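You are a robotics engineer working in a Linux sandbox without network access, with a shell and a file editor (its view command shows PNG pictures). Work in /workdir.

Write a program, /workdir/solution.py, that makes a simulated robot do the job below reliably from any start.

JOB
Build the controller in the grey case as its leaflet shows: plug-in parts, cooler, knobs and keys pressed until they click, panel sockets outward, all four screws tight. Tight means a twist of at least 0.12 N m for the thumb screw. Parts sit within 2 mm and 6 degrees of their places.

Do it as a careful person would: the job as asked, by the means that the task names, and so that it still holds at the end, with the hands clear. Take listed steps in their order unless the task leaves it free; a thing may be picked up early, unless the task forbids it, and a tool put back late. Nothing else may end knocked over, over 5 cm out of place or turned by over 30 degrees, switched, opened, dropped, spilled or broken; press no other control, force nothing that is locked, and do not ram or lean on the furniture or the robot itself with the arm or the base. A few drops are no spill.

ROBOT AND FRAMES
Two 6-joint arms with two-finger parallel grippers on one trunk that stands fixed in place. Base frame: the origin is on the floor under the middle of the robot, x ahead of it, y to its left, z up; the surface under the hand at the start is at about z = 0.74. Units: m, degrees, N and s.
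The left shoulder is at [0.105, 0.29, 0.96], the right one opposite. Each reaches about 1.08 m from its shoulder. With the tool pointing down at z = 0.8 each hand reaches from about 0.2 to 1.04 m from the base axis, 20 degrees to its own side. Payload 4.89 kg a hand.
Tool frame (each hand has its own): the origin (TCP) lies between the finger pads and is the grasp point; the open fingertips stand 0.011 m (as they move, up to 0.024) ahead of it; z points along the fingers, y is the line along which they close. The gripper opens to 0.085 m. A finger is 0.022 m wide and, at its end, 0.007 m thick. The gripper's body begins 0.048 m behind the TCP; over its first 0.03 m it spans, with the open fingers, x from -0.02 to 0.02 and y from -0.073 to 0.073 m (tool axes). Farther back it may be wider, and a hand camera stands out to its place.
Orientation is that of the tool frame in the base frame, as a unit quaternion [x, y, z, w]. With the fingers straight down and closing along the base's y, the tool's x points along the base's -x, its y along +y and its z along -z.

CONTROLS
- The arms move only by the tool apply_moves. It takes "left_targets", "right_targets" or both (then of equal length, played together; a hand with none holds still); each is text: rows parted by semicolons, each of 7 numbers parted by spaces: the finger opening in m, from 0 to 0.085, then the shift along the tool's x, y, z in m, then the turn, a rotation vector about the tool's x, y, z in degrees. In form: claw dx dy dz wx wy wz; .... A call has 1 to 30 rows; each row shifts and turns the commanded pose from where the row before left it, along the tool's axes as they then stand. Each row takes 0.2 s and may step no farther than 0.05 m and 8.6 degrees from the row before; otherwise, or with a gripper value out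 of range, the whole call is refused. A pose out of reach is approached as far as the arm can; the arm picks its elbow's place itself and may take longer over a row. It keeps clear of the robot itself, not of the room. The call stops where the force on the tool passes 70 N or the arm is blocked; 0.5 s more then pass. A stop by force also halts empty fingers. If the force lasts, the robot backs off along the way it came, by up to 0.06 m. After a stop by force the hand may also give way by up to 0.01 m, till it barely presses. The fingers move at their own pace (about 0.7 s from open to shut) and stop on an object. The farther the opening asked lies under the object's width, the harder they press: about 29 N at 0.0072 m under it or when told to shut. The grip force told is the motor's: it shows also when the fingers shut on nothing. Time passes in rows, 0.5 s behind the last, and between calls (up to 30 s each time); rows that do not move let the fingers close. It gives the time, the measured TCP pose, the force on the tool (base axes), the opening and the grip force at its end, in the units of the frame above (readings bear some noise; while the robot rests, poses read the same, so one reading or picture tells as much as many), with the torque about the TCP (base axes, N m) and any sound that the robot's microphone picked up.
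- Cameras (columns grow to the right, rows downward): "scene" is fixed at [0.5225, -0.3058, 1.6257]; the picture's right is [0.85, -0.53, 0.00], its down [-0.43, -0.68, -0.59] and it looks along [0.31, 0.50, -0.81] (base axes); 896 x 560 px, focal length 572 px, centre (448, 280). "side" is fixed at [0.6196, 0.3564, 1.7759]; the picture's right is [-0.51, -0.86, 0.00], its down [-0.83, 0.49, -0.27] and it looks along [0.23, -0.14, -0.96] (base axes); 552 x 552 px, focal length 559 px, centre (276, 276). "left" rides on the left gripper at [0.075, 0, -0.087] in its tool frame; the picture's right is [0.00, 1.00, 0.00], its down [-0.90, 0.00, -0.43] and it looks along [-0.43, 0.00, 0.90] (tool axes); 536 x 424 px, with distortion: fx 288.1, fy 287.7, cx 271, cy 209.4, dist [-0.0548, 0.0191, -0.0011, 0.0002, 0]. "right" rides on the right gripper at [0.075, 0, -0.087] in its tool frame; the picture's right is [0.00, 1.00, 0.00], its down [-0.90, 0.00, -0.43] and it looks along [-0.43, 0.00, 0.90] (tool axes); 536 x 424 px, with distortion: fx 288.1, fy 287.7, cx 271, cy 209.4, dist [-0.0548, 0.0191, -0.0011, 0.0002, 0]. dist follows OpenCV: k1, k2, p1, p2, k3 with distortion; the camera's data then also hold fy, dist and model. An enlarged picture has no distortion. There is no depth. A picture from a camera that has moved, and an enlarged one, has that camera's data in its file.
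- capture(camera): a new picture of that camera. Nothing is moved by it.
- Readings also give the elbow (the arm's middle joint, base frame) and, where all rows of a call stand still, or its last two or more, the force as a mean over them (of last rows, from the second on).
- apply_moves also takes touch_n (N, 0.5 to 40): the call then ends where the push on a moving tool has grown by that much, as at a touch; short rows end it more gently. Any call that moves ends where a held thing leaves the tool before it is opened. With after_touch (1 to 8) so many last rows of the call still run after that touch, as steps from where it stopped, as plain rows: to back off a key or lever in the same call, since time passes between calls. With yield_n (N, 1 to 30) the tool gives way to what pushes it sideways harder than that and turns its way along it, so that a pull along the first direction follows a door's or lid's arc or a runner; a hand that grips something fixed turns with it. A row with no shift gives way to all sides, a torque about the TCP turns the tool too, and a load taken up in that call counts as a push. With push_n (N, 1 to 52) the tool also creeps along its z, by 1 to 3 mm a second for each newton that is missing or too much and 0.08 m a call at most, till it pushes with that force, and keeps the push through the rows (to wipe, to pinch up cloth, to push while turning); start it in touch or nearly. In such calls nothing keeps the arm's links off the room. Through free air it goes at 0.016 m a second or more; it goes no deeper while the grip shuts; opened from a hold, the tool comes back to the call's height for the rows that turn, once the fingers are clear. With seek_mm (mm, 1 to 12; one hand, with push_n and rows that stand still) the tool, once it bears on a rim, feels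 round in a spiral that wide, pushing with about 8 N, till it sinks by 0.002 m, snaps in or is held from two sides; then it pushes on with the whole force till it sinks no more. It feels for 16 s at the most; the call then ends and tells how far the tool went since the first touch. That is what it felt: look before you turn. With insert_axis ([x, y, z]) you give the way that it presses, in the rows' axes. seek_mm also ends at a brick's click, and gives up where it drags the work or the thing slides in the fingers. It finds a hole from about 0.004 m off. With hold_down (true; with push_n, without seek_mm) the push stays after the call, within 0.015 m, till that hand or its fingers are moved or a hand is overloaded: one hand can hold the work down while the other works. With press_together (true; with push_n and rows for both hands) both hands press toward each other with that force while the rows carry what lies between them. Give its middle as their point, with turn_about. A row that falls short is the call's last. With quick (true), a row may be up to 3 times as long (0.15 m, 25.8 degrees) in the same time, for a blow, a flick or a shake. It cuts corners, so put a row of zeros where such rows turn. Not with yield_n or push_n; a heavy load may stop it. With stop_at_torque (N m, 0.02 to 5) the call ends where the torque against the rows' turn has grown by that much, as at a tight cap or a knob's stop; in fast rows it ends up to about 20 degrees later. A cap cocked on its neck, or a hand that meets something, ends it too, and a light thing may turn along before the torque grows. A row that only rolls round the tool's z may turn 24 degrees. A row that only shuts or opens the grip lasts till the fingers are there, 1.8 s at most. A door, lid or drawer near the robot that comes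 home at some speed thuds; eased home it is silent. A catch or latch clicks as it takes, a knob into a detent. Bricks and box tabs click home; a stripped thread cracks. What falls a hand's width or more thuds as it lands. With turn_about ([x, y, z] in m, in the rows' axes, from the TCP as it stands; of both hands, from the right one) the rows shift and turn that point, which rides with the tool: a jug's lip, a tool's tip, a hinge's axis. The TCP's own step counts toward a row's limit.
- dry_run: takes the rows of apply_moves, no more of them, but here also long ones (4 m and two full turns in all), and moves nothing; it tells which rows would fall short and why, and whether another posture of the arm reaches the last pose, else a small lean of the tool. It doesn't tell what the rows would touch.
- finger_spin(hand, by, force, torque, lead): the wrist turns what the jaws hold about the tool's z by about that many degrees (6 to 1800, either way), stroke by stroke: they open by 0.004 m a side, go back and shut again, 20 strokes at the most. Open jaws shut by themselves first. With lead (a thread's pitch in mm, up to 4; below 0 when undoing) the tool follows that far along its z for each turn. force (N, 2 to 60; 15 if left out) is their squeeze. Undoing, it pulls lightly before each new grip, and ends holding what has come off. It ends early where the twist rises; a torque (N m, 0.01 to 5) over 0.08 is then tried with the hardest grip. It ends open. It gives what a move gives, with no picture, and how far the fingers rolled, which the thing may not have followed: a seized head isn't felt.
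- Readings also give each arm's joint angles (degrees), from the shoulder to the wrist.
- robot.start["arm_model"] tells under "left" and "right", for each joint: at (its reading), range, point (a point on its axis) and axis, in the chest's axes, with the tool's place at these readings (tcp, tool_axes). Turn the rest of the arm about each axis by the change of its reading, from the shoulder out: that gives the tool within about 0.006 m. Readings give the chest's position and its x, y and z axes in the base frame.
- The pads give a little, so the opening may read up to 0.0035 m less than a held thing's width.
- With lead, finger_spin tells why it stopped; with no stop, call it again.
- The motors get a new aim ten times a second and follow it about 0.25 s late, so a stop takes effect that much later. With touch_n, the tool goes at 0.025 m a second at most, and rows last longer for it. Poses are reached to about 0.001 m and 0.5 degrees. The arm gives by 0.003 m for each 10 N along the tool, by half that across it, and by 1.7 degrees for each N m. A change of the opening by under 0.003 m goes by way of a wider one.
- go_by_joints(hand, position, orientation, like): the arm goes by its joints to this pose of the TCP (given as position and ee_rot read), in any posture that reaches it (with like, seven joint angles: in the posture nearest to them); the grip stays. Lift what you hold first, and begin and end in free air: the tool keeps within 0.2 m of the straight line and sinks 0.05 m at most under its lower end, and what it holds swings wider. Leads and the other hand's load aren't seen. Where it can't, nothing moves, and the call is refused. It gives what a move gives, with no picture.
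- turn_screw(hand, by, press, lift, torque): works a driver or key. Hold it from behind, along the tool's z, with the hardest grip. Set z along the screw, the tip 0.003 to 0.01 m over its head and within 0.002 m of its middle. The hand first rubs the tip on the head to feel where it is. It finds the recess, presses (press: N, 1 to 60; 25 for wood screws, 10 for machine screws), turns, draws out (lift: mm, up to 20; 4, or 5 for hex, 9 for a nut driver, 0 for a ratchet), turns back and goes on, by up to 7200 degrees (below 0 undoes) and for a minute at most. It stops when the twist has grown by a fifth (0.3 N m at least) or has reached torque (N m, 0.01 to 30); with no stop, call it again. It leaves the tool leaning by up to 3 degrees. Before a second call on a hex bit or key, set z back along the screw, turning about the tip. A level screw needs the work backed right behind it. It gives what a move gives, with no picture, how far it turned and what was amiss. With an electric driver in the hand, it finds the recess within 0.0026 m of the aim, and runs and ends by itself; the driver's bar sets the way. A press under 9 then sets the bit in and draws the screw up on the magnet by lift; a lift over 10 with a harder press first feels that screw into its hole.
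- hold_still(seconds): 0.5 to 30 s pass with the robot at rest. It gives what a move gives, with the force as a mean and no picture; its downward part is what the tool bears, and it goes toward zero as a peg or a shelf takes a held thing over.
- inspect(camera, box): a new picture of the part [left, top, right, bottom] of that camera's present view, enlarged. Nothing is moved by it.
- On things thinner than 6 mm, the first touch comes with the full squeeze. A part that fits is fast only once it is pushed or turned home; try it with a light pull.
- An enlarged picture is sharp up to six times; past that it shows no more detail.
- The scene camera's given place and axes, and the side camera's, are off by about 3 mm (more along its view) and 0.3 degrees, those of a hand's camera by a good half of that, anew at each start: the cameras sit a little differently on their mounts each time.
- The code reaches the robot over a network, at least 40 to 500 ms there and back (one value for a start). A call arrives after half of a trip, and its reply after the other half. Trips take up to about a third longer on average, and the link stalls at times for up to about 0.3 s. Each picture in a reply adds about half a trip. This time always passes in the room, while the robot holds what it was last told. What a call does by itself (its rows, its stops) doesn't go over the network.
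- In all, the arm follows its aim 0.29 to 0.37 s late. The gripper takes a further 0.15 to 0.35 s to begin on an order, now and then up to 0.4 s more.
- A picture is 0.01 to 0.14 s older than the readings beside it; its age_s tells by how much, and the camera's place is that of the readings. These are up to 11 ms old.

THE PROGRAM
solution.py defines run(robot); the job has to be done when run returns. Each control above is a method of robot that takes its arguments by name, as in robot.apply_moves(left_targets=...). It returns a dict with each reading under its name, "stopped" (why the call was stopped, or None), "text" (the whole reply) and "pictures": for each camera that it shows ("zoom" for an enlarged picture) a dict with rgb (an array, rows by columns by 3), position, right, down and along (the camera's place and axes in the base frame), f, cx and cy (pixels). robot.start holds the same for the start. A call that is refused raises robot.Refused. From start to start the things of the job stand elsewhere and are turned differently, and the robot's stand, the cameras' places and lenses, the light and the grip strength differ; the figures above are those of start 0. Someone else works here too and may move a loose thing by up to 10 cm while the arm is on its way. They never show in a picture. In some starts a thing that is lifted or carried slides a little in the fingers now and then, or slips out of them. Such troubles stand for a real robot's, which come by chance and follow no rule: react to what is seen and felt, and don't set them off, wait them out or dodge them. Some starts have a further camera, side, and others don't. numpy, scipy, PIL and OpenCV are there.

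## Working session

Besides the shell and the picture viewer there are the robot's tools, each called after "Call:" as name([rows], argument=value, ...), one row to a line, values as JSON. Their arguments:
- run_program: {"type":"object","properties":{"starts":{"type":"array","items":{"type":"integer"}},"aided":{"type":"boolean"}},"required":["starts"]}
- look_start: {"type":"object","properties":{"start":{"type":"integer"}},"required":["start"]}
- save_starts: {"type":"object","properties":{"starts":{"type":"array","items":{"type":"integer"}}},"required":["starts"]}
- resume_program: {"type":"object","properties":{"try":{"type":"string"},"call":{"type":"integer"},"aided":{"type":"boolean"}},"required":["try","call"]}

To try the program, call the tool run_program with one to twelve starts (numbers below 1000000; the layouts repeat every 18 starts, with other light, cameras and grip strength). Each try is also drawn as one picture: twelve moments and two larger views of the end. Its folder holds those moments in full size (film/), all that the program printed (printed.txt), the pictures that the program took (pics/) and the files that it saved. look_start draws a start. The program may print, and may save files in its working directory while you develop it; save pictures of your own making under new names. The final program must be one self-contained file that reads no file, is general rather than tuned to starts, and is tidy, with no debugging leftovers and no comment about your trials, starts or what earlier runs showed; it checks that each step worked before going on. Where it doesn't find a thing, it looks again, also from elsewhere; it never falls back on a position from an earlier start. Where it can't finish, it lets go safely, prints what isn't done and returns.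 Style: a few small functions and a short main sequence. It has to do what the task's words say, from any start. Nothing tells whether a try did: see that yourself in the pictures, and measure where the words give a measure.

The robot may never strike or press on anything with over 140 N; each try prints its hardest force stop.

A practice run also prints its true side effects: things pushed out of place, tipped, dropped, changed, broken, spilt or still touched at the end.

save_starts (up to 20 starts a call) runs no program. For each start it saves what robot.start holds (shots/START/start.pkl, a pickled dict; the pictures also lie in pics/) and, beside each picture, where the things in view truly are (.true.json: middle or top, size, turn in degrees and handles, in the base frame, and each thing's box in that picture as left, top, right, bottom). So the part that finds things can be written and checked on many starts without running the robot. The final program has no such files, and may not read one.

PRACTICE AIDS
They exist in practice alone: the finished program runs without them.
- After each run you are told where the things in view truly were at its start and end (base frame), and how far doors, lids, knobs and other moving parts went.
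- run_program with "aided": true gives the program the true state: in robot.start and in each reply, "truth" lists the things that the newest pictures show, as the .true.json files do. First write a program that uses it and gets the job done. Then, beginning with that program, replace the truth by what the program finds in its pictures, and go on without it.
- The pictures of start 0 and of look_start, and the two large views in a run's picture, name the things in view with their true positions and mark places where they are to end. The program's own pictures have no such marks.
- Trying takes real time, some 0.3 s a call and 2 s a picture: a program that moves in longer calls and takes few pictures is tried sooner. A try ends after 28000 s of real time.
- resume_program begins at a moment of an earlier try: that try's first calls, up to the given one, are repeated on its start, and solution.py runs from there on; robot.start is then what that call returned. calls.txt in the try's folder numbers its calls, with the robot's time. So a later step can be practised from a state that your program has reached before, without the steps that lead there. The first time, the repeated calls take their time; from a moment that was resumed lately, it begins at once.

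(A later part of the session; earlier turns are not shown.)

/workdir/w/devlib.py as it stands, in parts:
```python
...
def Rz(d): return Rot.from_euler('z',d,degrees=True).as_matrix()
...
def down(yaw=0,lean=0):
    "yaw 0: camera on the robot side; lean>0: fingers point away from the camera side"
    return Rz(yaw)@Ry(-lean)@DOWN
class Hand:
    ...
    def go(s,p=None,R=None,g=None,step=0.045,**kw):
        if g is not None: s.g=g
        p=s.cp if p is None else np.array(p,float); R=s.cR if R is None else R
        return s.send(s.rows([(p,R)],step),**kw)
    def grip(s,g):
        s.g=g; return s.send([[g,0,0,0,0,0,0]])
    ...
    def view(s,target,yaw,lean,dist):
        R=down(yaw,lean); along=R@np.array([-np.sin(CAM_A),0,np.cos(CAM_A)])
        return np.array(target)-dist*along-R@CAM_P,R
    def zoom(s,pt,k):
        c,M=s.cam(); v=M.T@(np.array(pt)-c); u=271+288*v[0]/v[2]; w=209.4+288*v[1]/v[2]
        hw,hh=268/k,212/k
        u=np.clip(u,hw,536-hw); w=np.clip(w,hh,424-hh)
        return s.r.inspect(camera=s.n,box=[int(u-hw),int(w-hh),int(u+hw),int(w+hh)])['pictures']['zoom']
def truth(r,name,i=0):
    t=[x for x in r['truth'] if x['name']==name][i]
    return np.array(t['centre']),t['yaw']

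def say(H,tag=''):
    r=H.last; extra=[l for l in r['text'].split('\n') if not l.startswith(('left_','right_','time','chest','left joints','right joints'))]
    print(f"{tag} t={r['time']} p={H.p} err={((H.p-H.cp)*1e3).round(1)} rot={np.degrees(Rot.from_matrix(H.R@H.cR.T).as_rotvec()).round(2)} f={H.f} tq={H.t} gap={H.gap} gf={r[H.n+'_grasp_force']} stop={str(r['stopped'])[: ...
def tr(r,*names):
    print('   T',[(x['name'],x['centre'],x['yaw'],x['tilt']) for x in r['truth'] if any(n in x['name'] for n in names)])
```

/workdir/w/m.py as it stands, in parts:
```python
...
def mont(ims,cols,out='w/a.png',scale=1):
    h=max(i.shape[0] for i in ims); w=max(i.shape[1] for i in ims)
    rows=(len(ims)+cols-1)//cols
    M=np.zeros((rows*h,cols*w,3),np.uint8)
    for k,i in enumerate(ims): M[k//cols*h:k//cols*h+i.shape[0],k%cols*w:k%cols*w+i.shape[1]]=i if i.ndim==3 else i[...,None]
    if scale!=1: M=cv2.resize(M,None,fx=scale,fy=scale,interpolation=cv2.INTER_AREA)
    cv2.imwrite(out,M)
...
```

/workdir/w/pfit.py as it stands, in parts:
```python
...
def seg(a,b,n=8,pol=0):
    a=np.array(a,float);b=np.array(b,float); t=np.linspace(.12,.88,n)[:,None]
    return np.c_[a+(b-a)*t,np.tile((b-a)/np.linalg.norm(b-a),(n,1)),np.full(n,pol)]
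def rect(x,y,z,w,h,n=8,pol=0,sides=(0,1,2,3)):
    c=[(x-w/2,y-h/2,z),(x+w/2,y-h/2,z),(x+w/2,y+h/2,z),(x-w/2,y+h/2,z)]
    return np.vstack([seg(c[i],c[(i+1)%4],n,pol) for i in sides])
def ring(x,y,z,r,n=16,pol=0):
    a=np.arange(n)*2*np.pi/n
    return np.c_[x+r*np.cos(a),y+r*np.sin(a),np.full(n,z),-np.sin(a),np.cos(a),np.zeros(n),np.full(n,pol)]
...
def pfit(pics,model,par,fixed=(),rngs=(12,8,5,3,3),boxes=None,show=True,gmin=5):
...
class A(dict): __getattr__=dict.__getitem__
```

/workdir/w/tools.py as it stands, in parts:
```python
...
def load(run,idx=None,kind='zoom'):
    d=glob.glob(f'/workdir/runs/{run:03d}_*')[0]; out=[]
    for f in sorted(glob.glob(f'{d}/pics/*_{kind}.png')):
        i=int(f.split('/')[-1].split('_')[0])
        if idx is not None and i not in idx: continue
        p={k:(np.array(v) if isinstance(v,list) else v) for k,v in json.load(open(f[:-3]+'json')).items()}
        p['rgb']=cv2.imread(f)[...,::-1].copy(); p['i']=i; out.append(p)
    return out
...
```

View /workdir/w/a.png

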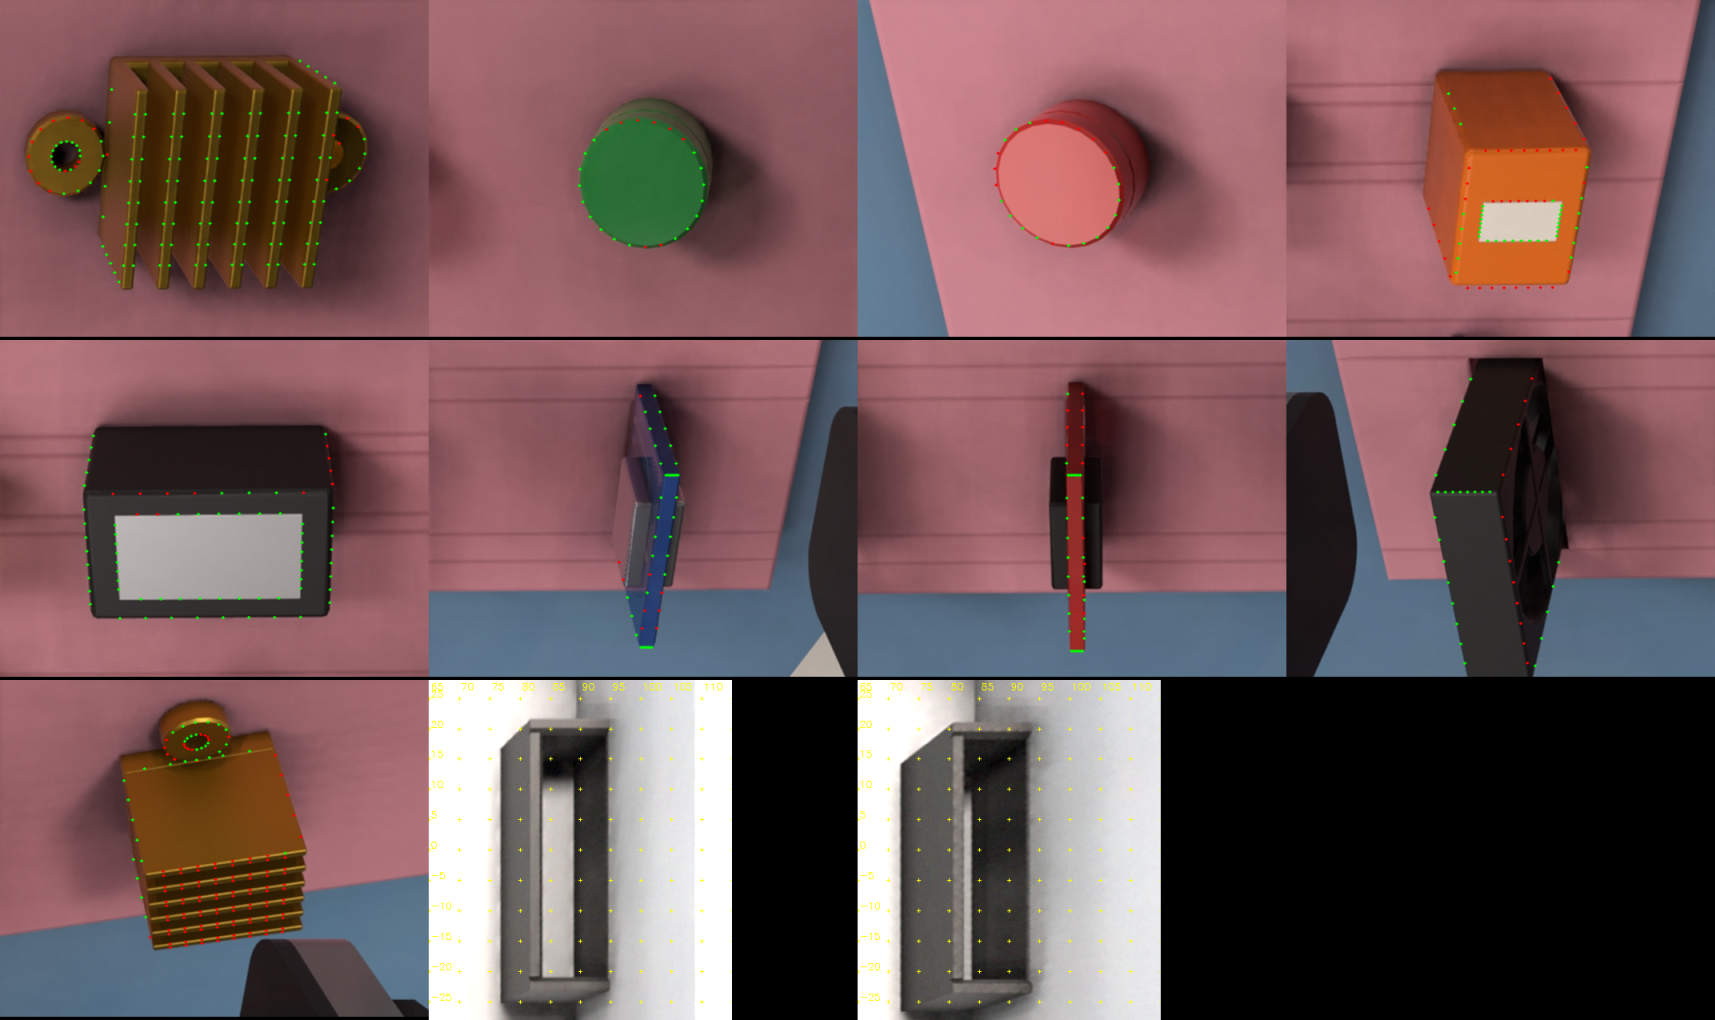

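```bash
cd /workdir/w; cat > fr.py <<'E'
from pfit import *
D=dict(d0=0.41,d1=1.36,d2=0.29,d3=0.13,d4=-0.14,d5=0.13,fs=-0.62)
P=[p for p in load(5) if p['i'] in(7,14,13,16)]
def model(q):
    q=A(q); E=[seg((q.x0,-20,q.z),(q.x0,20,q.z),20),seg((q.x1,-19,q.z),(q.x1,19,q.z),20),seg((q.x0,-20,5),(q.x0,20,5),20),seg((q.x2,-20,q.z),(q.x2,20,q.z),20),seg((q.x3,-19,q.z3),(q.x3,19,q.z3),20),seg((q.x4,-15,5),(q.x4,10,5),20)]
    for s in(1,-1): E+=[seg((85,s*q.y0,q.z),(95,s*q.y0,q.z)),seg((q.x0,s*q.y0,6),(q.x0,s*q.y0,18)),seg((86,s*q.y1,q.z),(94,s*q.y1,q.z))]
    return [(np.vstack(E),np.array([806.27,179.54,740,-112.17]),[(84.3,0,2.2,44,0,18)])]
q,ims=pfit(P,model,dict(x0=83.3,x1=84.7,x2=96,x3=85.5,z3=17.5,x4=95.8,z=19.5,y0=22.5,y1=21.2,**D),fixed=D,rngs=(5,4,3,3),gmin=1.5)
m=[(np.clip(ims[i]/120,0,1)**.7*255).astype(np.uint8) for i in(7,14)]
P=[p for p in load(5) if p['i']>=64]
def model(q):
    q=A(q);E=[rect(0,0,q.cz,200,148,20),rect(0,q.by,q.bz,q.gw,q.gh,12,pol=1),rect(0,q.by,q.cz,q.bw,q.bh,12,pol=-1),rect(0,q.by,q.bz,q.bw,q.bh,12,pol=-1)]
    for s in(1,-1):
        E+=[ring(s*92,t*60,q.cz,q.hr,pol=-1) for t in(1,-1)]+[ring(s*x,-36,q.cz,q.kr,pol=-1) for x in(17,54)]
    F=[];B=[]
    for i in range(4): F.append(ring(q['s%d'%i],q.sy,q.sz,q.sr,24))
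    for i in range(2): F.append(ring(q['k%d'%i],q.sy,q.kz,q.nr,24,pol=1))
    for y in(q.p0,q.p1): F.append(rect(0,y,45,187,q.pt,30)); B.append((0,y,187,2.5,0,45))
    F.append(rect(q.fx,q.fy,q.fz,q.fw,q.fh,30)); 
    return [(np.vstack(E),np.array([q.X,q.Y,740,q.yaw]),[(0,q.by,q.bw,q.bh,0,q.bz)]),(np.vstack(F),np.array([q.X2,q.Y2,740,q.yaw2]),B)]
par=dict(X=704,Y=-98,yaw=-79,X2=906.5,Y2=-78,yaw2=-87,cz=17,by=17,bz=34,gw=66,gh=20,bw=76,bh=32,hr=2.5,kr=5,s0=-87,s1=-53,s2=-19,s3=15,sy=-51,sz=25,sr=7.5,k0=49,k1=83,kz=28,nr=6.5,p0=0,p1=40,pt=2.5,fx=0,fy=-8,fz=13,fw=204,fh=130,d0=0,d1=0,d2=0,d3=0,d4=0,d5=0,fs=0)
q,ims=pfit(P,model,par,fixed=['p0','fs'],rngs=(30,20,14,10,8,5,3,3),gmin=3)
k=sorted(ims); mont(m+[ims[i] for i in k[:14]],4,'a.png',.7)
E
time python3 fr.py
```

```text
med 0.21 435 x0=83.34(0.02) x1=85.16(0.03) x2=96.21(0.03) x3=85.22(0.07) z3=19.15(0.12) x4=96.53(0.03) z=19.26(0.04) y0=23.09(0.03) y1=21.53(0.04)
med 0.15 1624 X=703.42(0.02) Y=-97.93(0.03) yaw=-79.09(0.06) X2=905.58(0.01) Y2=-77.97(0.02) yaw2=-86.86(0.07) cz=18.99(0.06) by=14.51(0.05) bz=19.19(0.21) gw=75.34(0.09) gh=27.93(0.07) bw=89.35(0.06) bh=44.66(0.09) hr=2.61(0.03) kr=5.27(0.02) s0=-87.20(0.04) s1=-53.08(0.04) s2=-19.00(0.03) s3=15.09(0.03) sy=-50.24(0.02) sz=25.57(0.03) sr=7.50(0.01) k0=51.26(0.03) k1=88.35(0.03) kz=30.63(0.03) nr=6.97(0.01) p1=41.89(0.02) pt=-0.00(0.01) fx=0.01(0.03) fy=-6.94(0.06) fz=13.34(0.07) fw=210.63(0.11) fh=133.96(0.13) d0=-1.21(0.17) d1=-0.46(0.04) d2=-0.36(0.04) d3=-0.18(0.01) d4=-0.07(0.04) d5=0.05(0.05)
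real	0m10.956s
user	0m15.702s
sys	0m0.244s
```

View /workdir/w/a.png

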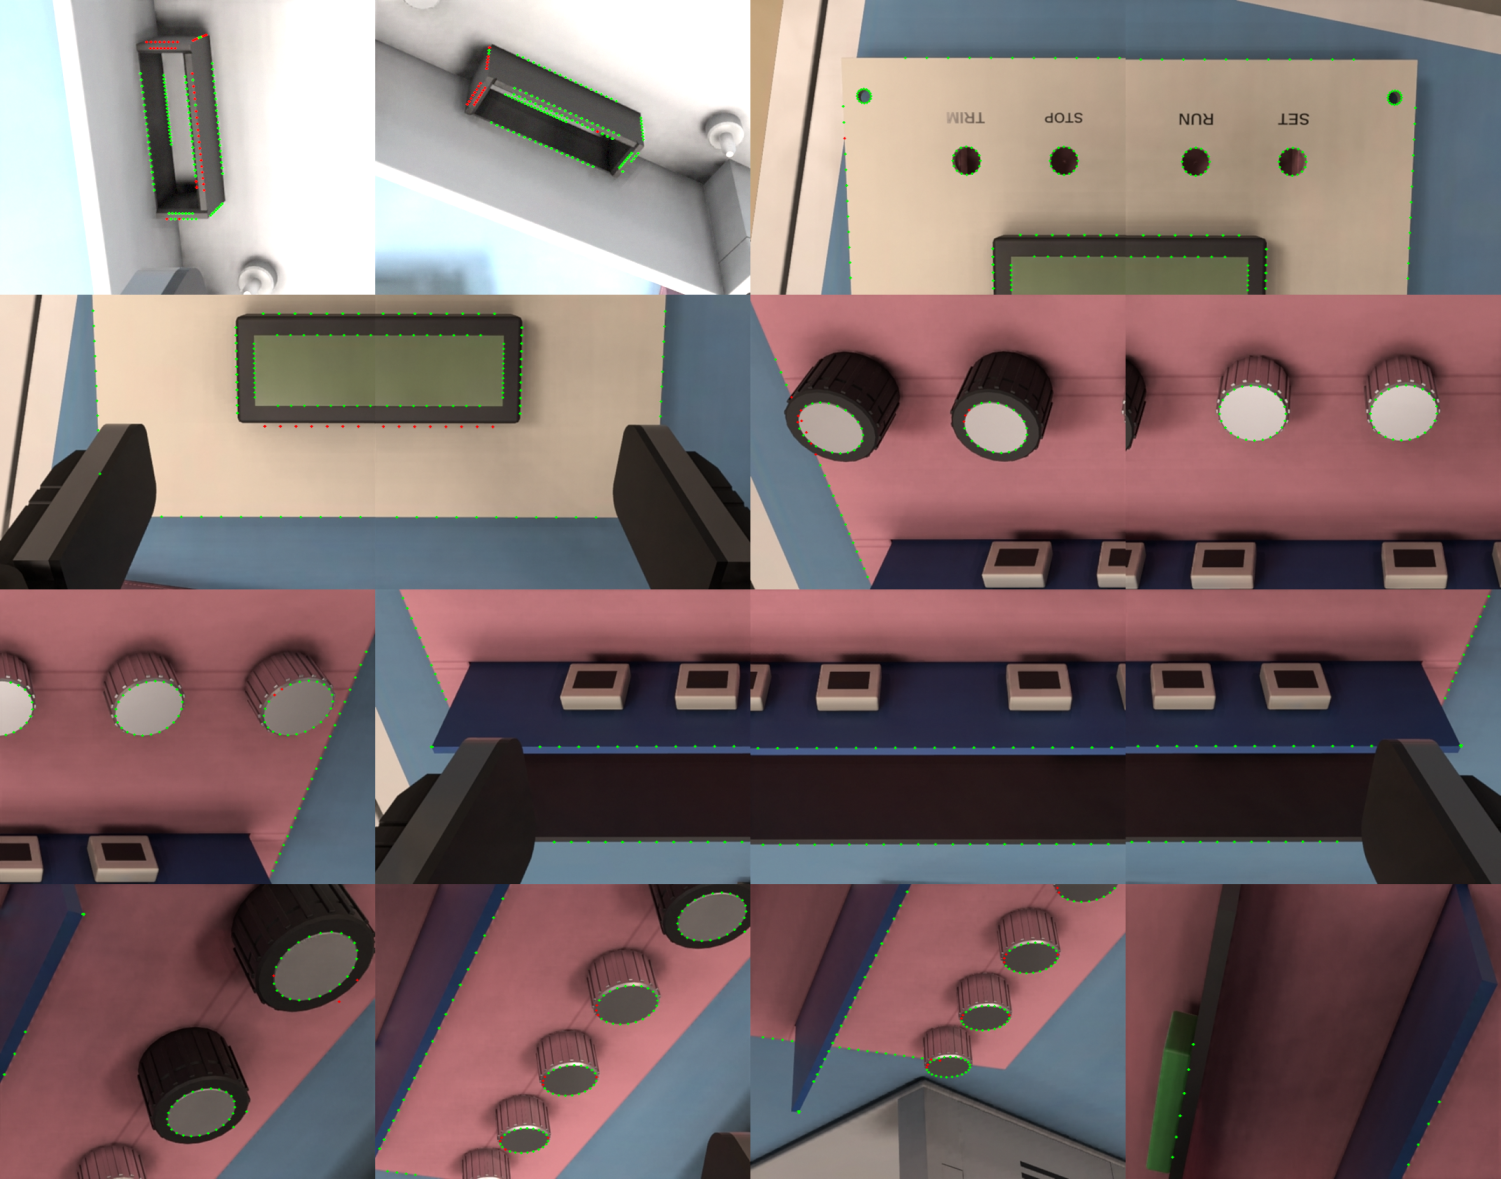

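```bash
cd /workdir/w; cat > reach.py <<'E'
from devlib import *
import json
def stretch(side,p,R):
    z=R[:,2]; W=p-.242*z-[.06,.42*side,.96]; r=np.hypot(*W[:2])
    a=np.arctan2(W[1],W[0])+side*np.arcsin(.134/r); rad=np.array([np.cos(a),np.sin(a),0]); u=np.array([-np.sin(a),np.cos(a),0])
    a5=np.cross(z,u); a5/=np.linalg.norm(a5); V=W-.1*a5
    return np.hypot(V@rad,V[2])
if __name__=='__main__':
  print(stretch(1,np.array([0.5829, 0.4605, 1.0314]),down(0)),np.sqrt(.425**2+.392**2+2*.425*.392*np.cos(np.radians(102.2))))
  for s in range(18):
    T=json.load(open(f'../shots/{s}/pics/000_side.true.json'))['things']; g=lambda n,i=0:[(np.array(x['centre']),x['yaw']) for x in T if x['name']==n][i]
    out=f'{s:2d} '
    for n in('input panel','output panel'):
        c,yaw=g(n); e=Rz(yaw)[:,0]
        for side in(-1,1):
            for off in (.0,.06):
                best='--'
                for lean in range(0,65,5):
                    p=c*[1,1,0]+[0,0,.772]-side*off*e; R=down(yaw+(180 if side<0 else 0),lean); p=p-.02*R[:,2]
                    if max(stretch(side,p+[0,0,dz],R) for dz in(0,.03))<.811: best=f'{lean:2d}';break
                out+=best+' '
        out+='| '
    for n,side in(('thumb screw',-1),('case fan',1),('radio card',1),('input card',1),('backup battery',1)):
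        c,yaw=g(n); p=c*[1,1,0]+[0,0,.785]
        out+=f'{n[:5]} {stretch(side,p,down(0)):.3f} {stretch(side,p+[0,0,.03],down(0)):.3f}  '
    print(out)
E
python3 reach.py
```

```text
0.5137279955621662 0.5136882107086599
 0  0  0 30 20 | 35 25 -- 40 | thumb 0.791 0.794  case  0.804 0.807  radio 0.775 0.778  input 0.788 0.791  backu 0.753 0.756  
 1  0  0 20  5 | 25 10 45 30 | thumb 0.802 0.805  case  0.806 0.809  radio 0.778 0.781  input 0.790 0.793  backu 0.755 0.758  
 2  5  0 40 25 | 45 30 -- 60 | thumb 0.800 0.803  case  0.762 0.766  radio 0.785 0.789  input 0.773 0.776  backu 0.709 0.713  
 3 20  5 -- -- | 40 25 -- -- | thumb 0.857 0.860  case  0.789 0.792  radio 0.758 0.761  input 0.772 0.775  backu 0.738 0.742  
 4 -- -- 25 15 | -- -- 45 30 | thumb 0.814 0.817  case  0.797 0.800  radio 0.822 0.824  input 0.808 0.811  backu 0.745 0.748  
 5  0  0 25 10 | 10  0 50 30 | thumb 0.764 0.767  case  0.774 0.777  radio 0.787 0.790  input 0.779 0.782  backu 0.720 0.724  
 6 15  5 -- -- | 45 30 -- -- | thumb 0.838 0.841  case  0.774 0.777  radio 0.750 0.753  input 0.760 0.764  backu 0.722 0.726  
 7 15  5 -- -- | 40 25 -- -- | thumb 0.838 0.841  case  0.766 0.769  radio 0.781 0.784  input 0.772 0.775  backu 0.712 0.716  
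 8  0  0 40 25 | 20 10 -- -- | thumb 0.792 0.795  case  0.772 0.775  radio 0.814 0.817  input 0.792 0.795  backu 0.722 0.726  
 9  5  0 45 30 | 40 30 -- -- | thumb 0.802 0.805  case  0.774 0.777  radio 0.805 0.808  input 0.788 0.791  backu 0.722 0.725  
10  0  0 -- -- | 10  0 -- -- | thumb 0.821 0.824  case  0.776 0.779  radio 0.773 0.776  input 0.774 0.777  backu 0.723 0.726  
11  0  0 35 20 | 25 10 -- 55 | thumb 0.797 0.800  case  0.793 0.796  radio 0.754 0.757  input 0.772 0.775  backu 0.743 0.747  
12  5  0 50 30 | -- -- -- -- | thumb 0.798 0.801  case  0.756 0.759  radio 0.780 0.783  input 0.766 0.769  backu 0.703 0.706  
13  0  0 40 30 | 20 10 -- -- | thumb 0.800 0.803  case  0.798 0.801  radio 0.777 0.780  input 0.786 0.789  backu 0.746 0.749  
14 -- -- 35 20 | -- -- -- 40 | thumb 0.809 0.812  case  0.754 0.757  radio 0.756 0.759  input 0.754 0.757  backu 0.700 0.703  
15 25 -- 30 15 | -- -- 45 25 | thumb 0.781 0.784  case  0.802 0.805  radio 0.768 0.771  input 0.783 0.786  backu 0.753 0.756  
16  0  0 40 25 | 25 10 -- -- | thumb 0.785 0.789  case  0.753 0.756  radio 0.750 0.753  input 0.750 0.753  backu 0.699 0.703  
17  0  0 40 25 | 30 20 -- -- | thumb 0.792 0.795  case  0.804 0.807  radio 0.812 0.815  input 0.807 0.810  backu 0.750 0.753  
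```

```bash
cd /workdir; cat > w/t7.py <<'E'
def run(robot):
    t0=time.time()
    L=Hand(robot,'left'); Rr=Hand(robot,'right'); st=robot.start
    Rr.go([.4,-.5,1.05])
    for p,lean in[((.70,.42,1.0),0),((.80,.42,.98),5),((.80,.18,.98),5),((.76,-.04,.98),12),((.68,-.04,1.0),0)]:
        L.go(p,down(0,lean)); robot.inspect(camera='left',box=[0,0,536,424]); robot.inspect(camera='left',box=[134,30,402,242])
    c,yaw=truth(st,'controller case')
    P=lambda a,b,z=0:np.array([c[0],c[1],.74])+Rz(yaw)@[a,b,z]
    L.go(P(-.098,0,.09),down(yaw+90),g=.03)
    L.go(P(-.098,0,.048),step=.01,touch_n=8)
    L.grip(0)
    L.go([.665,.28,L.cp[2]],down(0),step=.015); say(L,'drag')
    L.grip(.03); L.go(L.cp+[0,0,.08])
    c,yaw=truth(st,'input panel')
    R=down(yaw+90,22); p=P(-.035,-.022,.013+.004)-.011*R[:,2]
    L.go(p+[-.01,0,.05],R,g=.085); say(L); L.go(p+[0,0,.008]);
    L.go(p-[0,0,.008],step=.002,touch_n=8); say(L,'press'); tr(L.last,'input p')
    L.go(L.cp+[0,.06,0],step=.01); say(L,'slide'); tr(robot.capture(camera='side'),'input p')
    L.go([.80,.15,L.cp[2]],down(0,22),step=.01); say(L,'slide'); tr(robot.capture(camera='side'),'input p')
    L.go(L.cp+[0,0,.08])
    for g in(0,.02,.04,.06,.085):
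        L.go([.88,-.06,.79],down(0,0),g=g) if False else L.go([.665,.18,.82],down(0),g=g); L.go([.665,.18,.775])
        L.go([.665,.18,.74],step=.002,touch_n=3); say(L,f'tip {g}')
    L.go([.665,.18,.85])
    robot.inspect(camera='left',box=[0,0,536,424])
    Rr.go(*Rr.view([.665,.18,.87],90,55,.25)); 
    for g in(.085,.04,.01): L.grip(g); Rr.zoom([.665,.18,.88],1.6)
    print('real',time.time()-t0,t0)
E
cat w/devlib.py w/t7.py > solution.py
```

```text
(no output)
```

Call:
run_program(starts=[14,6,12,9], aided=true)

```text
start 14: the program ran to its end; ended at 73 s after 54 calls; force stops 0; side effects: none; picture: runs/010_start14/film.png
truly, at the start (base frame, m): controller case middle [0.803, 0.185, 0.764], turned -75.0 degrees; main board middle [0.689, 0.418, 0.78], turned -91.0 degrees; case fan middle [0.921, 0.389, 0.763], turned -90.0 degrees; input panel middle [0.938, -0.07, 0.764], turned -78.0 degrees; output panel middle [0.98, -0.061, 0.764], turned -78.0 degrees; controller cover middle [0.686, -0.07, 0.764], turned -108.0 degrees; plug-in relay middle [0.867, 0.485, 0.761], turned 0.0 degrees; power brick middle [0.867, 0.437, 0.759], turned -90.0 degrees; radio card middle [0.921, 0.485, 0.761], turned -90.0 degrees; input card middle [0.921, 0.437, 0.761], turned 90.0 degrees; backup battery middle [0.867, 0.389, 0.762], turned -90.0 degrees; processor cooler middle [0.809, 0.475, 0.764], turned -90.0 degrees; key cap middle [0.809, 0.423, 0.759], turned -90.0 degrees; key cap middle [0.809, 0.385, 0.759], turned -90.0 degrees; thumb screw middle [0.871, 0.005, 0.754], turned -78.0 degrees; thumb screw middle [0.878, -0.029, 0.754], turned -78.0 degrees
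truly, at the end (base frame, m): controller case middle [0.694, 0.187, 0.764], turned -74.0 degrees; main board middle [0.689, 0.418, 0.78], turned -91.0 degrees; case fan middle [0.921, 0.389, 0.763], turned -90.0 degrees; input panel middle [0.872, 0.028, 0.764], turned -66.0 degrees; output panel middle [0.912, 0.044, 0.764], turned -66.0 degrees; controller cover middle [0.686, -0.07, 0.764], turned -108.0 degrees; plug-in relay middle [0.867, 0.485, 0.761], turned 0.0 degrees; power brick middle [0.867, 0.437, 0.759], turned -90.0 degrees; radio card middle [0.921, 0.485, 0.761], turned -90.0 degrees; input card middle [0.921, 0.437, 0.761], turned 90.0 degrees; backup battery middle [0.867, 0.389, 0.762], turned -90.0 degrees; processor cooler middle [0.809, 0.475, 0.764], turned -90.0 degrees; key cap middle [0.809, 0.423, 0.759], turned -90.0 degrees; key cap middle [0.809, 0.385, 0.759], turned -90.0 degrees; thumb screw middle [0.791, 0.087, 0.754], turned -62.0 degrees; thumb screw middle [0.806, 0.055, 0.754], turned -66.0 degrees
drag t=21.6 p=[0.667  0.2796 0.7878] err=[ 2.  -0.4 -0.2] rot=[ 0.23 -0.23  1.26] f=[4.4 0.2 0.2] tq=[ 0.11 -0.17  0.6 ] gap=0.0105 gf=27.8 stop=None
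 t=27.1 p=[ 0.8949 -0.0414  0.8169] err=[-0.3 -0.2 -0.3] rot=[ 0.25  0.13 -0.14] f=[ 0.3 -0.2  0.1] tq=[-0.02 -0.02  0.01] gap=0.085 gf=0.1 stop=None
press t=30.6 p=[ 0.9048 -0.0418  0.767 ] err=[0. 0. 0.] rot=[0. 0. 0.] f=[-1.1  0.   2.2] tq=[-0.05 -0.03 -0.02] gap=0.0851 gf=0.0 stop=stopped in row 9 (left hand): the force on the tool changed 
   T [('input panel', [0.937, -0.07, 0.764], -78.0, 1)]
slide t=32.5 p=[0.904  0.0168 0.7672] err=[-0.8 -1.4  0.2] rot=[-0.06 -0.12 -0.25] f=[ 1.4 -3.9  2.1] tq=[-0.07 -0.06 -0.05] gap=0.0851 gf=1.2 stop=None
   T [('input panel', [0.937, -0.068, 0.764], -78.0, 1)]
slide t=36.9 p=[0.8001 0.1497 0.7673] err=[ 0.1 -0.3  0.3] rot=[-0.09 -0.01  0.45] f=[ 1.4 -3.1  0.9] tq=[0.07 0.08 0.14] gap=0.0851 gf=1.0 stop=None
   T [('input panel', [0.872, 0.028, 0.764], -66.0, 2)]
tip 0 t=43.3 p=[0.665  0.1805 0.7699] err=[0. 0. 0.] rot=[0. 0. 0.] f=[ 0.7 -0.3 -0.1] tq=[0.05 0.   0.02] gap=0.0001 gf=20.0 stop=stopped in row 5 (left hand): the force on the tool changed 
tip 0.02 t=47.4 p=[0.665  0.1788 0.77  ] err=[0. 0. 0.] rot=[0. 0. 0.] f=[-0.1 -0.9  0.8] tq=[ 0.01 -0.03  0.  ] gap=0.02 gf=0.1 stop=stopped in row 5 (left hand): the force on the tool changed 
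tip 0.04 t=52.2 p=[0.6648 0.1803 0.7683] err=[0. 0. 0.] rot=[0. 0. 0.] f=[0.3 0.  1.2] tq=[ 0.02 -0.03  0.  ] gap=0.0399 gf=0.2 stop=stopped in row 6 (left hand): the force on the tool changed 
tip 0.06 t=56.8 p=[0.6646 0.1806 0.7648] err=[0. 0. 0.] rot=[0. 0. 0.] f=[ 0.6 -0.2  0.9] tq=[ 0.02  0.   -0.03] gap=0.0599 gf=0.0 stop=stopped in row 8 (left hand): the force on the tool changed 
tip 0.085 t=62.6 p=[0.6657 0.1796 0.7568] err=[0. 0. 0.] rot=[0. 0. 0.] f=[0.  0.  1.1] tq=[ 0.01 -0.03 -0.02] gap=0.0853 gf=0.8 stop=stopped in row 12 (left hand): the force on the tool changed
real 106.53674030303955 1797868288.8544686

start 6: the program ran to its end; ended at 79 s after 54 calls; force stops 0; side effects: none; picture: runs/010_start6/film.png
truly, at the start (base frame, m): controller case middle [0.897, 0.179, 0.764], turned -65.0 degrees; main board middle [0.664, 0.396, 0.78], turned -83.0 degrees; case fan middle [0.941, 0.431, 0.763], turned -72.0 degrees; input panel middle [0.943, -0.089, 0.764], turned -97.0 degrees; output panel middle [0.987, -0.094, 0.764], turned -97.0 degrees; controller cover middle [0.754, -0.094, 0.764], turned -87.0 degrees; plug-in relay middle [0.859, 0.505, 0.761], turned 18.0 degrees; power brick middle [0.875, 0.46, 0.759], turned -72.0 degrees; radio card middle [0.911, 0.522, 0.761], turned -72.0 degrees; input card middle [0.926, 0.477, 0.761], turned 108.0 degrees; backup battery middle [0.89, 0.414, 0.762], turned -72.0 degrees; processor cooler middle [0.808, 0.477, 0.764], turned -72.0 degrees; key cap middle [0.824, 0.428, 0.759], turned -72.0 degrees; key cap middle [0.836, 0.392, 0.759], turned -72.0 degrees; thumb screw middle [0.905, 0.003, 0.754], turned -97.0 degrees; thumb screw middle [0.901, -0.03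, 0.754], turned -97.0 degrees
truly, at the end (base frame, m): controller case middle [0.67, 0.184, 0.764], turned -89.0 degrees; main board middle [0.664, 0.396, 0.78], turned -83.0 degrees; case fan middle [0.941, 0.431, 0.763], turned -72.0 degrees; input panel middle [0.934, -0.073, 0.764], turned -95.0 degrees; output panel middle [0.977, -0.078, 0.764], turned -95.0 degrees; controller cover middle [0.754, -0.094, 0.764], turned -87.0 degrees; plug-in relay middle [0.859, 0.505, 0.761], turned 18.0 degrees; power brick middle [0.875, 0.46, 0.759], turned -72.0 degrees; radio card middle [0.911, 0.522, 0.761], turned -72.0 degrees; input card middle [0.926, 0.477, 0.761], turned 108.0 degrees; backup battery middle [0.89, 0.414, 0.762], turned -72.0 degrees; processor cooler middle [0.808, 0.477, 0.764], turned -72.0 degrees; key cap middle [0.824, 0.428, 0.759], turned -72.0 degrees; key cap middle [0.836, 0.392, 0.759], turned -72.0 degrees; thumb screw middle [0.893, 0.018, 0.754], turned -119.0 degrees; thumb screw middle [0.877, -0.029, 0.761], turned -85.0 degrees
drag t=25.5 p=[0.6666 0.2816 0.7892] err=[1.6 1.6 1.2] rot=[ 0.11 -0.11  0.34] f=[ 1.9 -0.3 -4.6] tq=[ 0.15 -0.23  0.31] gap=0.0041 gf=26.3 stop=None
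 t=31.2 p=[ 0.9132 -0.0482  0.8163] err=[ 1.9  2.9 -0.9] rot=[0.41 0.39 0.19] f=[-0.4  0.4  0.4] tq=[0.   0.01 0.  ] gap=0.0855 gf=0.0 stop=None
press t=34.8 p=[ 0.9216 -0.05    0.767 ] err=[0. 0. 0.] rot=[0. 0. 0.] f=[1.1 1.1 1.6] tq=[-0.03  0.03  0.04] gap=0.0855 gf=0.1 stop=stopped in row 9 (left hand): the force on the tool changed 
   T [('input panel', [0.943, -0.089, 0.764], -97.0, 1)]
slide t=36.8 p=[0.922  0.0084 0.7678] err=[ 0.4 -1.6  0.8] rot=[-0.11  0.01 -0.02] f=[ 1.3 -1.4  1.1] tq=[-0.1   0.06  0.09] gap=0.0855 gf=0.5 stop=None
   T [('input panel', [0.943, -0.089, 0.764], -97.0, 1)]
slide t=41.7 p=[0.7996 0.1502 0.7665] err=[-0.4  0.2 -0.5] rot=[-0.29 -0.15 -0.29] f=[-0.2  1.  -0.5] tq=[ 0.   -0.02 -0.03] gap=0.0855 gf=0.2 stop=None
   T [('input panel', [0.934, -0.073, 0.764], -95.0, 1)]
tip 0 t=48.2 p=[0.6655 0.1806 0.7697] err=[0. 0. 0.] rot=[0. 0. 0.] f=[ 0.7 -0.1  0.2] tq=[0.   0.01 0.04] gap=0.0 gf=23.5 stop=stopped in row 5 (left hand): the force on the tool changed 
tip 0.02 t=52.9 p=[0.6653 0.1792 0.7701] err=[0. 0. 0.] rot=[0. 0. 0.] f=[ 0.9  0.9 -0.2] tq=[ 0.03  0.01 -0.01] gap=0.0199 gf=0.1 stop=stopped in row 5 (left hand): the force on the tool changed 
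tip 0.04 t=58.1 p=[0.6655 0.1795 0.7683] err=[0. 0. 0.] rot=[0. 0. 0.] f=[ 0.3 -0.2  0.5] tq=[-0.05  0.01 -0.01] gap=0.0399 gf=0.1 stop=stopped in row 6 (left hand): the force on the tool changed 
tip 0.06 t=63.3 p=[0.6648 0.1802 0.7649] err=[0. 0. 0.] rot=[0. 0. 0.] f=[0.9 0.  0.6] tq=[ 0.02 -0.01 -0.01] gap=0.0603 gf=0.2 stop=stopped in row 7 (left hand): the force on the tool changed 
tip 0.085 t=68.6 p=[0.6654 0.1809 0.757 ] err=[0. 0. 0.] rot=[0. 0. 0.] f=[0.5 0.3 0.3] tq=[ 0.04 -0.01 -0.01] gap=0.085 gf=0.4 stop=stopped in row 12 (left hand): the force on the tool changed
real 107.13009452819824 1797868288.8212364

start 12: the program ran to its end; ended at 77 s after 54 calls; force stops 0; side effects: none; picture: runs/010_start12/film.png
truly, at the start (base frame, m): controller case middle [0.864, 0.181, 0.764], turned -83.0 degrees; main board middle [0.674, 0.379, 0.78], turned -84.0 degrees; case fan middle [0.92, 0.341, 0.763], turned -106.0 degrees; input panel middle [0.923, -0.101, 0.764], turned -87.0 degrees; output panel middle [0.967, -0.099, 0.764], turned -87.0 degrees; controller cover middle [0.686, -0.071, 0.764], turned -111.0 degrees; plug-in relay middle [0.895, 0.448, 0.761], turned -16.0 degrees; power brick middle [0.881, 0.402, 0.759], turned -106.0 degrees; radio card middle [0.947, 0.433, 0.761], turned -106.0 degrees; input card middle [0.933, 0.387, 0.761], turned 74.0 degrees; backup battery middle [0.868, 0.356, 0.762], turned -106.0 degrees; processor cooler middle [0.837, 0.455, 0.764], turned -106.0 degrees; key cap middle [0.822, 0.405, 0.759], turned -106.0 degrees; key cap middle [0.811, 0.369, 0.759], turned -106.0 degrees; thumb screw middle [0.87, -0.016, 0.754], turned -87.0 degrees; thumb screw middle [0.871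, -0.05, 0.754], turned -87.0 degrees
truly, at the end (base frame, m): controller case middle [0.672, 0.182, 0.764], turned -87.0 degrees; main board middle [0.674, 0.379, 0.78], turned -84.0 degrees; case fan middle [0.92, 0.341, 0.763], turned -106.0 degrees; input panel middle [0.848, 0.03, 0.764], turned -86.0 degrees; output panel middle [0.892, 0.033, 0.764], turned -86.0 degrees; controller cover middle [0.686, -0.071, 0.764], turned -111.0 degrees; plug-in relay middle [0.895, 0.448, 0.761], turned -16.0 degrees; power brick middle [0.881, 0.402, 0.759], turned -106.0 degrees; radio card middle [0.947, 0.433, 0.761], turned -106.0 degrees; input card middle [0.933, 0.387, 0.761], turned 74.0 degrees; backup battery middle [0.868, 0.356, 0.762], turned -106.0 degrees; processor cooler middle [0.837, 0.455, 0.764], turned -106.0 degrees; key cap middle [0.822, 0.405, 0.759], turned -106.0 degrees; key cap middle [0.811, 0.369, 0.759], turned -106.0 degrees; thumb screw middle [0.793, 0.114, 0.754], turned -104.0 degrees; thumb screw middle [0.796, 0.08, 0.754], turned -86.0 degrees
drag t=24.8 p=[0.6666 0.2794 0.7873] err=[ 1.6 -0.6 -0.7] rot=[-0.11 -0.46  1.26] f=[ 4.6 -0.2  0.3] tq=[ 0.18 -0.14  0.67] gap=0.0054 gf=32.3 stop=None
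 t=30.1 p=[ 0.8846 -0.0683  0.8179] err=[-0.5 -0.9  0.7] rot=[-0.03  0.21  0.15] f=[-0.9  0.   0.2] tq=[ 0.01 -0.02  0.01] gap=0.085 gf=0.1 stop=None
press t=33.6 p=[ 0.8938 -0.0678  0.767 ] err=[0. 0. 0.] rot=[0. 0. 0.] f=[-1.   0.4  0.6] tq=[0.05 0.02 0.01] gap=0.085 gf=0.1 stop=stopped in row 9 (left hand): the force on the tool changed 
   T [('input panel', [0.923, -0.101, 0.764], -87.0, 1)]
slide t=35.6 p=[ 0.8955 -0.008   0.7675] err=[ 1.7 -0.2  0.5] rot=[-0.11 -0.   -0.02] f=[-0.3 -0.4 -0.7] tq=[0.02 0.01 0.01] gap=0.085 gf=0.0 stop=None
   T [('input panel', [0.923, -0.101, 0.764], -87.0, 0)]
slide t=40.5 p=[0.8018 0.1496 0.7678] err=[ 1.8 -0.4  0.8] rot=[-0.16 -0.15  0.2 ] f=[ 2.7 -4.9  0.3] tq=[-0.08 -0.03  0.12] gap=0.085 gf=0.5 stop=None
   T [('input panel', [0.849, 0.029, 0.764], -86.0, 2)]
tip 0 t=46.7 p=[0.6658 0.1807 0.7698] err=[0. 0. 0.] rot=[0. 0. 0.] f=[0.2 1.5 0.4] tq=[0.01 0.04 0.  ] gap=0.0 gf=27.4 stop=stopped in row 5 (left hand): the force on the tool changed 
tip 0.02 t=51.0 p=[0.6651 0.1806 0.7699] err=[0. 0. 0.] rot=[0. 0. 0.] f=[0.7 0.3 0.9] tq=[0.01 0.01 0.  ] gap=0.02 gf=0.1 stop=stopped in row 5 (left hand): the force on the tool changed 
tip 0.04 t=55.9 p=[0.6659 0.1799 0.7684] err=[0. 0. 0.] rot=[0. 0. 0.] f=[-0.4 -0.3 -0.6] tq=[ 0.   -0.01  0.01] gap=0.0398 gf=0.0 stop=stopped in row 6 (left hand): the force on the tool changed 
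tip 0.06 t=60.8 p=[0.6651 0.18   0.7647] err=[0. 0. 0.] rot=[0. 0. 0.] f=[-0.3 -0.2  0.4] tq=[ 0.    0.02 -0.01] gap=0.0599 gf=0.0 stop=stopped in row 7 (left hand): the force on the tool changed 
tip 0.085 t=66.2 p=[0.6639 0.1794 0.7567] err=[0. 0. 0.] rot=[0. 0. 0.] f=[0.7 0.1 0.1] tq=[ 0.01  0.01 -0.03] gap=0.0848 gf=0.0 stop=stopped in row 12 (left hand): the force on the tool changed
real 109.33947443962097 1797868288.8175855

start 9: the program ran to its end; ended at 90 s after 54 calls; force stops 0; side effects: none; picture: runs/010_start9/film.png
truly, at the start (base frame, m): controller case middle [0.875, 0.166, 0.764], turned -84.0 degrees; main board middle [0.668, 0.39, 0.78], turned -79.0 degrees; case fan middle [0.936, 0.326, 0.763], turned -112.0 degrees; input panel middle [0.917, -0.088, 0.764], turned -89.0 degrees; output panel middle [0.961, -0.087, 0.764], turned -89.0 degrees; controller cover middle [0.696, -0.117, 0.764], turned -105.0 degrees; plug-in relay middle [0.922, 0.435, 0.761], turned -22.0 degrees; power brick middle [0.904, 0.391, 0.759], turned -112.0 degrees; radio card middle [0.972, 0.415, 0.761], turned -112.0 degrees; input card middle [0.954, 0.37, 0.761], turned 68.0 degrees; backup battery middle [0.886, 0.346, 0.762], turned -112.0 degrees; processor cooler middle [0.865, 0.448, 0.764], turned -112.0 degrees; key cap middle [0.845, 0.4, 0.759], turned -112.0 degrees; key cap middle [0.831, 0.365, 0.759], turned -112.0 degrees; thumb screw middle [0.867, -0.001, 0.754], turned -89.0 degrees; thumb screw middle [0.867, -0.035, 0.754], turned -89.0 degrees
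truly, at the end (base frame, m): controller case middle [0.691, 0.195, 0.764], turned -70.0 degrees; main board middle [0.668, 0.39, 0.78], turned -79.0 degrees; case fan middle [0.936, 0.326, 0.763], turned -112.0 degrees; input panel middle [0.865, 0.018, 0.764], turned -90.0 degrees; output panel middle [0.909, 0.019, 0.764], turned -90.0 degrees; controller cover middle [0.696, -0.117, 0.764], turned -105.0 degrees; plug-in relay middle [0.922, 0.435, 0.761], turned -22.0 degrees; power brick middle [0.904, 0.391, 0.759], turned -112.0 degrees; radio card middle [0.972, 0.415, 0.761], turned -112.0 degrees; input card middle [0.954, 0.37, 0.761], turned 68.0 degrees; backup battery middle [0.886, 0.346, 0.762], turned -112.0 degrees; processor cooler middle [0.865, 0.448, 0.764], turned -112.0 degrees; key cap middle [0.845, 0.4, 0.759], turned -112.0 degrees; key cap middle [0.831, 0.365, 0.759], turned -112.0 degrees; thumb screw middle [0.814, 0.11, 0.759], turned -121.0 degrees; thumb screw middle [0.815, 0.072, 0.754], turned -82.0 degrees
drag t=29.0 p=[0.6662 0.2805 0.7879] err=[ 1.2  0.5 -0.1] rot=[-0.11 -0.23  1.15] f=[ 3.8 -0.2  0.9] tq=[-0.11  0.1   0.63] gap=0.0104 gf=25.6 stop=None
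 t=35.8 p=[ 0.8807 -0.0513  0.8191] err=[0.4 2.2 1.9] rot=[-0.06 -0.01 -0.08] f=[ 0.3  0.4 -0.4] tq=[ 0.01  0.01 -0.04] gap=0.0852 gf=0.1 stop=None
press t=40.7 p=[ 0.8895 -0.0534  0.7669] err=[0. 0. 0.] rot=[0. 0. 0.] f=[ 0.8 -0.7  0.4] tq=[0.05 0.   0.01] gap=0.0852 gf=0.1 stop=stopped in row 9 (left hand): the force on the tool changed 
   T [('input panel', [0.917, -0.088, 0.764], -89.0, 1)]
slide t=42.9 p=[0.8896 0.0059 0.7665] err=[ 0.1 -0.7 -0.4] rot=[-0.36 -0.12  0.05] f=[-0.6 -0.5  2.8] tq=[-0.13  0.04 -0.02] gap=0.0852 gf=0.4 stop=None
   T [('input panel', [0.917, -0.088, 0.764], -89.0, 1)]
slide t=47.8 p=[0.8003 0.1466 0.7689] err=[ 0.3 -3.4  2. ] rot=[-0.7  -0.37 -0.02] f=[ 1.1 -9.5  6.1] tq=[-0.33 -0.09 -0.05] gap=0.0855 gf=0.3 stop=None
   T [('input panel', [0.865, 0.018, 0.764], -90.0, 2)]
tip 0 t=54.5 p=[0.666  0.1797 0.7699] err=[0. 0. 0.] rot=[0. 0. 0.] f=[-0.8  0.6  1.6] tq=[0.02 0.01 0.  ] gap=0.0 gf=21.0 stop=stopped in row 4 (left hand): the force on the tool changed 
tip 0.02 t=59.2 p=[0.6641 0.1799 0.7701] err=[0. 0. 0.] rot=[0. 0. 0.] f=[0.  0.2 0.1] tq=[ 0.02  0.01 -0.01] gap=0.0198 gf=0.2 stop=stopped in row 5 (left hand): the force on the tool changed 
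tip 0.04 t=64.7 p=[0.6644 0.18   0.7683] err=[0. 0. 0.] rot=[0. 0. 0.] f=[-0.2 -1.  -0.1] tq=[ 0.   -0.02 -0.03] gap=0.04 gf=0.0 stop=stopped in row 6 (left hand): the force on the tool changed 
tip 0.06 t=70.5 p=[0.6657 0.1803 0.7646] err=[0. 0. 0.] rot=[0. 0. 0.] f=[ 0.6 -0.8  0.6] tq=[ 0.    0.   -0.07] gap=0.0599 gf=0.0 stop=stopped in row 8 (left hand): the force on the tool changed 
tip 0.085 t=77.3 p=[0.6654 0.1801 0.7569] err=[0. 0. 0.] rot=[0. 0. 0.] f=[-1.   0.6  0.2] tq=[ 0.04  0.   -0.03] gap=0.0852 gf=0.2 stop=stopped in row 12 (left hand): the force on the tool changed
real 129.05780816078186 1797868289.181892
```

```bash
cd /workdir; ls runs; tail -qn1 runs/01[0-3]*/printed.txt
```

```text
002_start7
003_start7
004_start3
005_start0
006_start6
007_start16
008_start3
009_start3
010_start12
010_start14
010_start6
010_start9
real 109.33947443962097 1797868288.8175855
real 106.53674030303955 1797868288.8544686
real 107.13009452819824 1797868288.8212364
real 129.05780816078186 1797868289.181892
```

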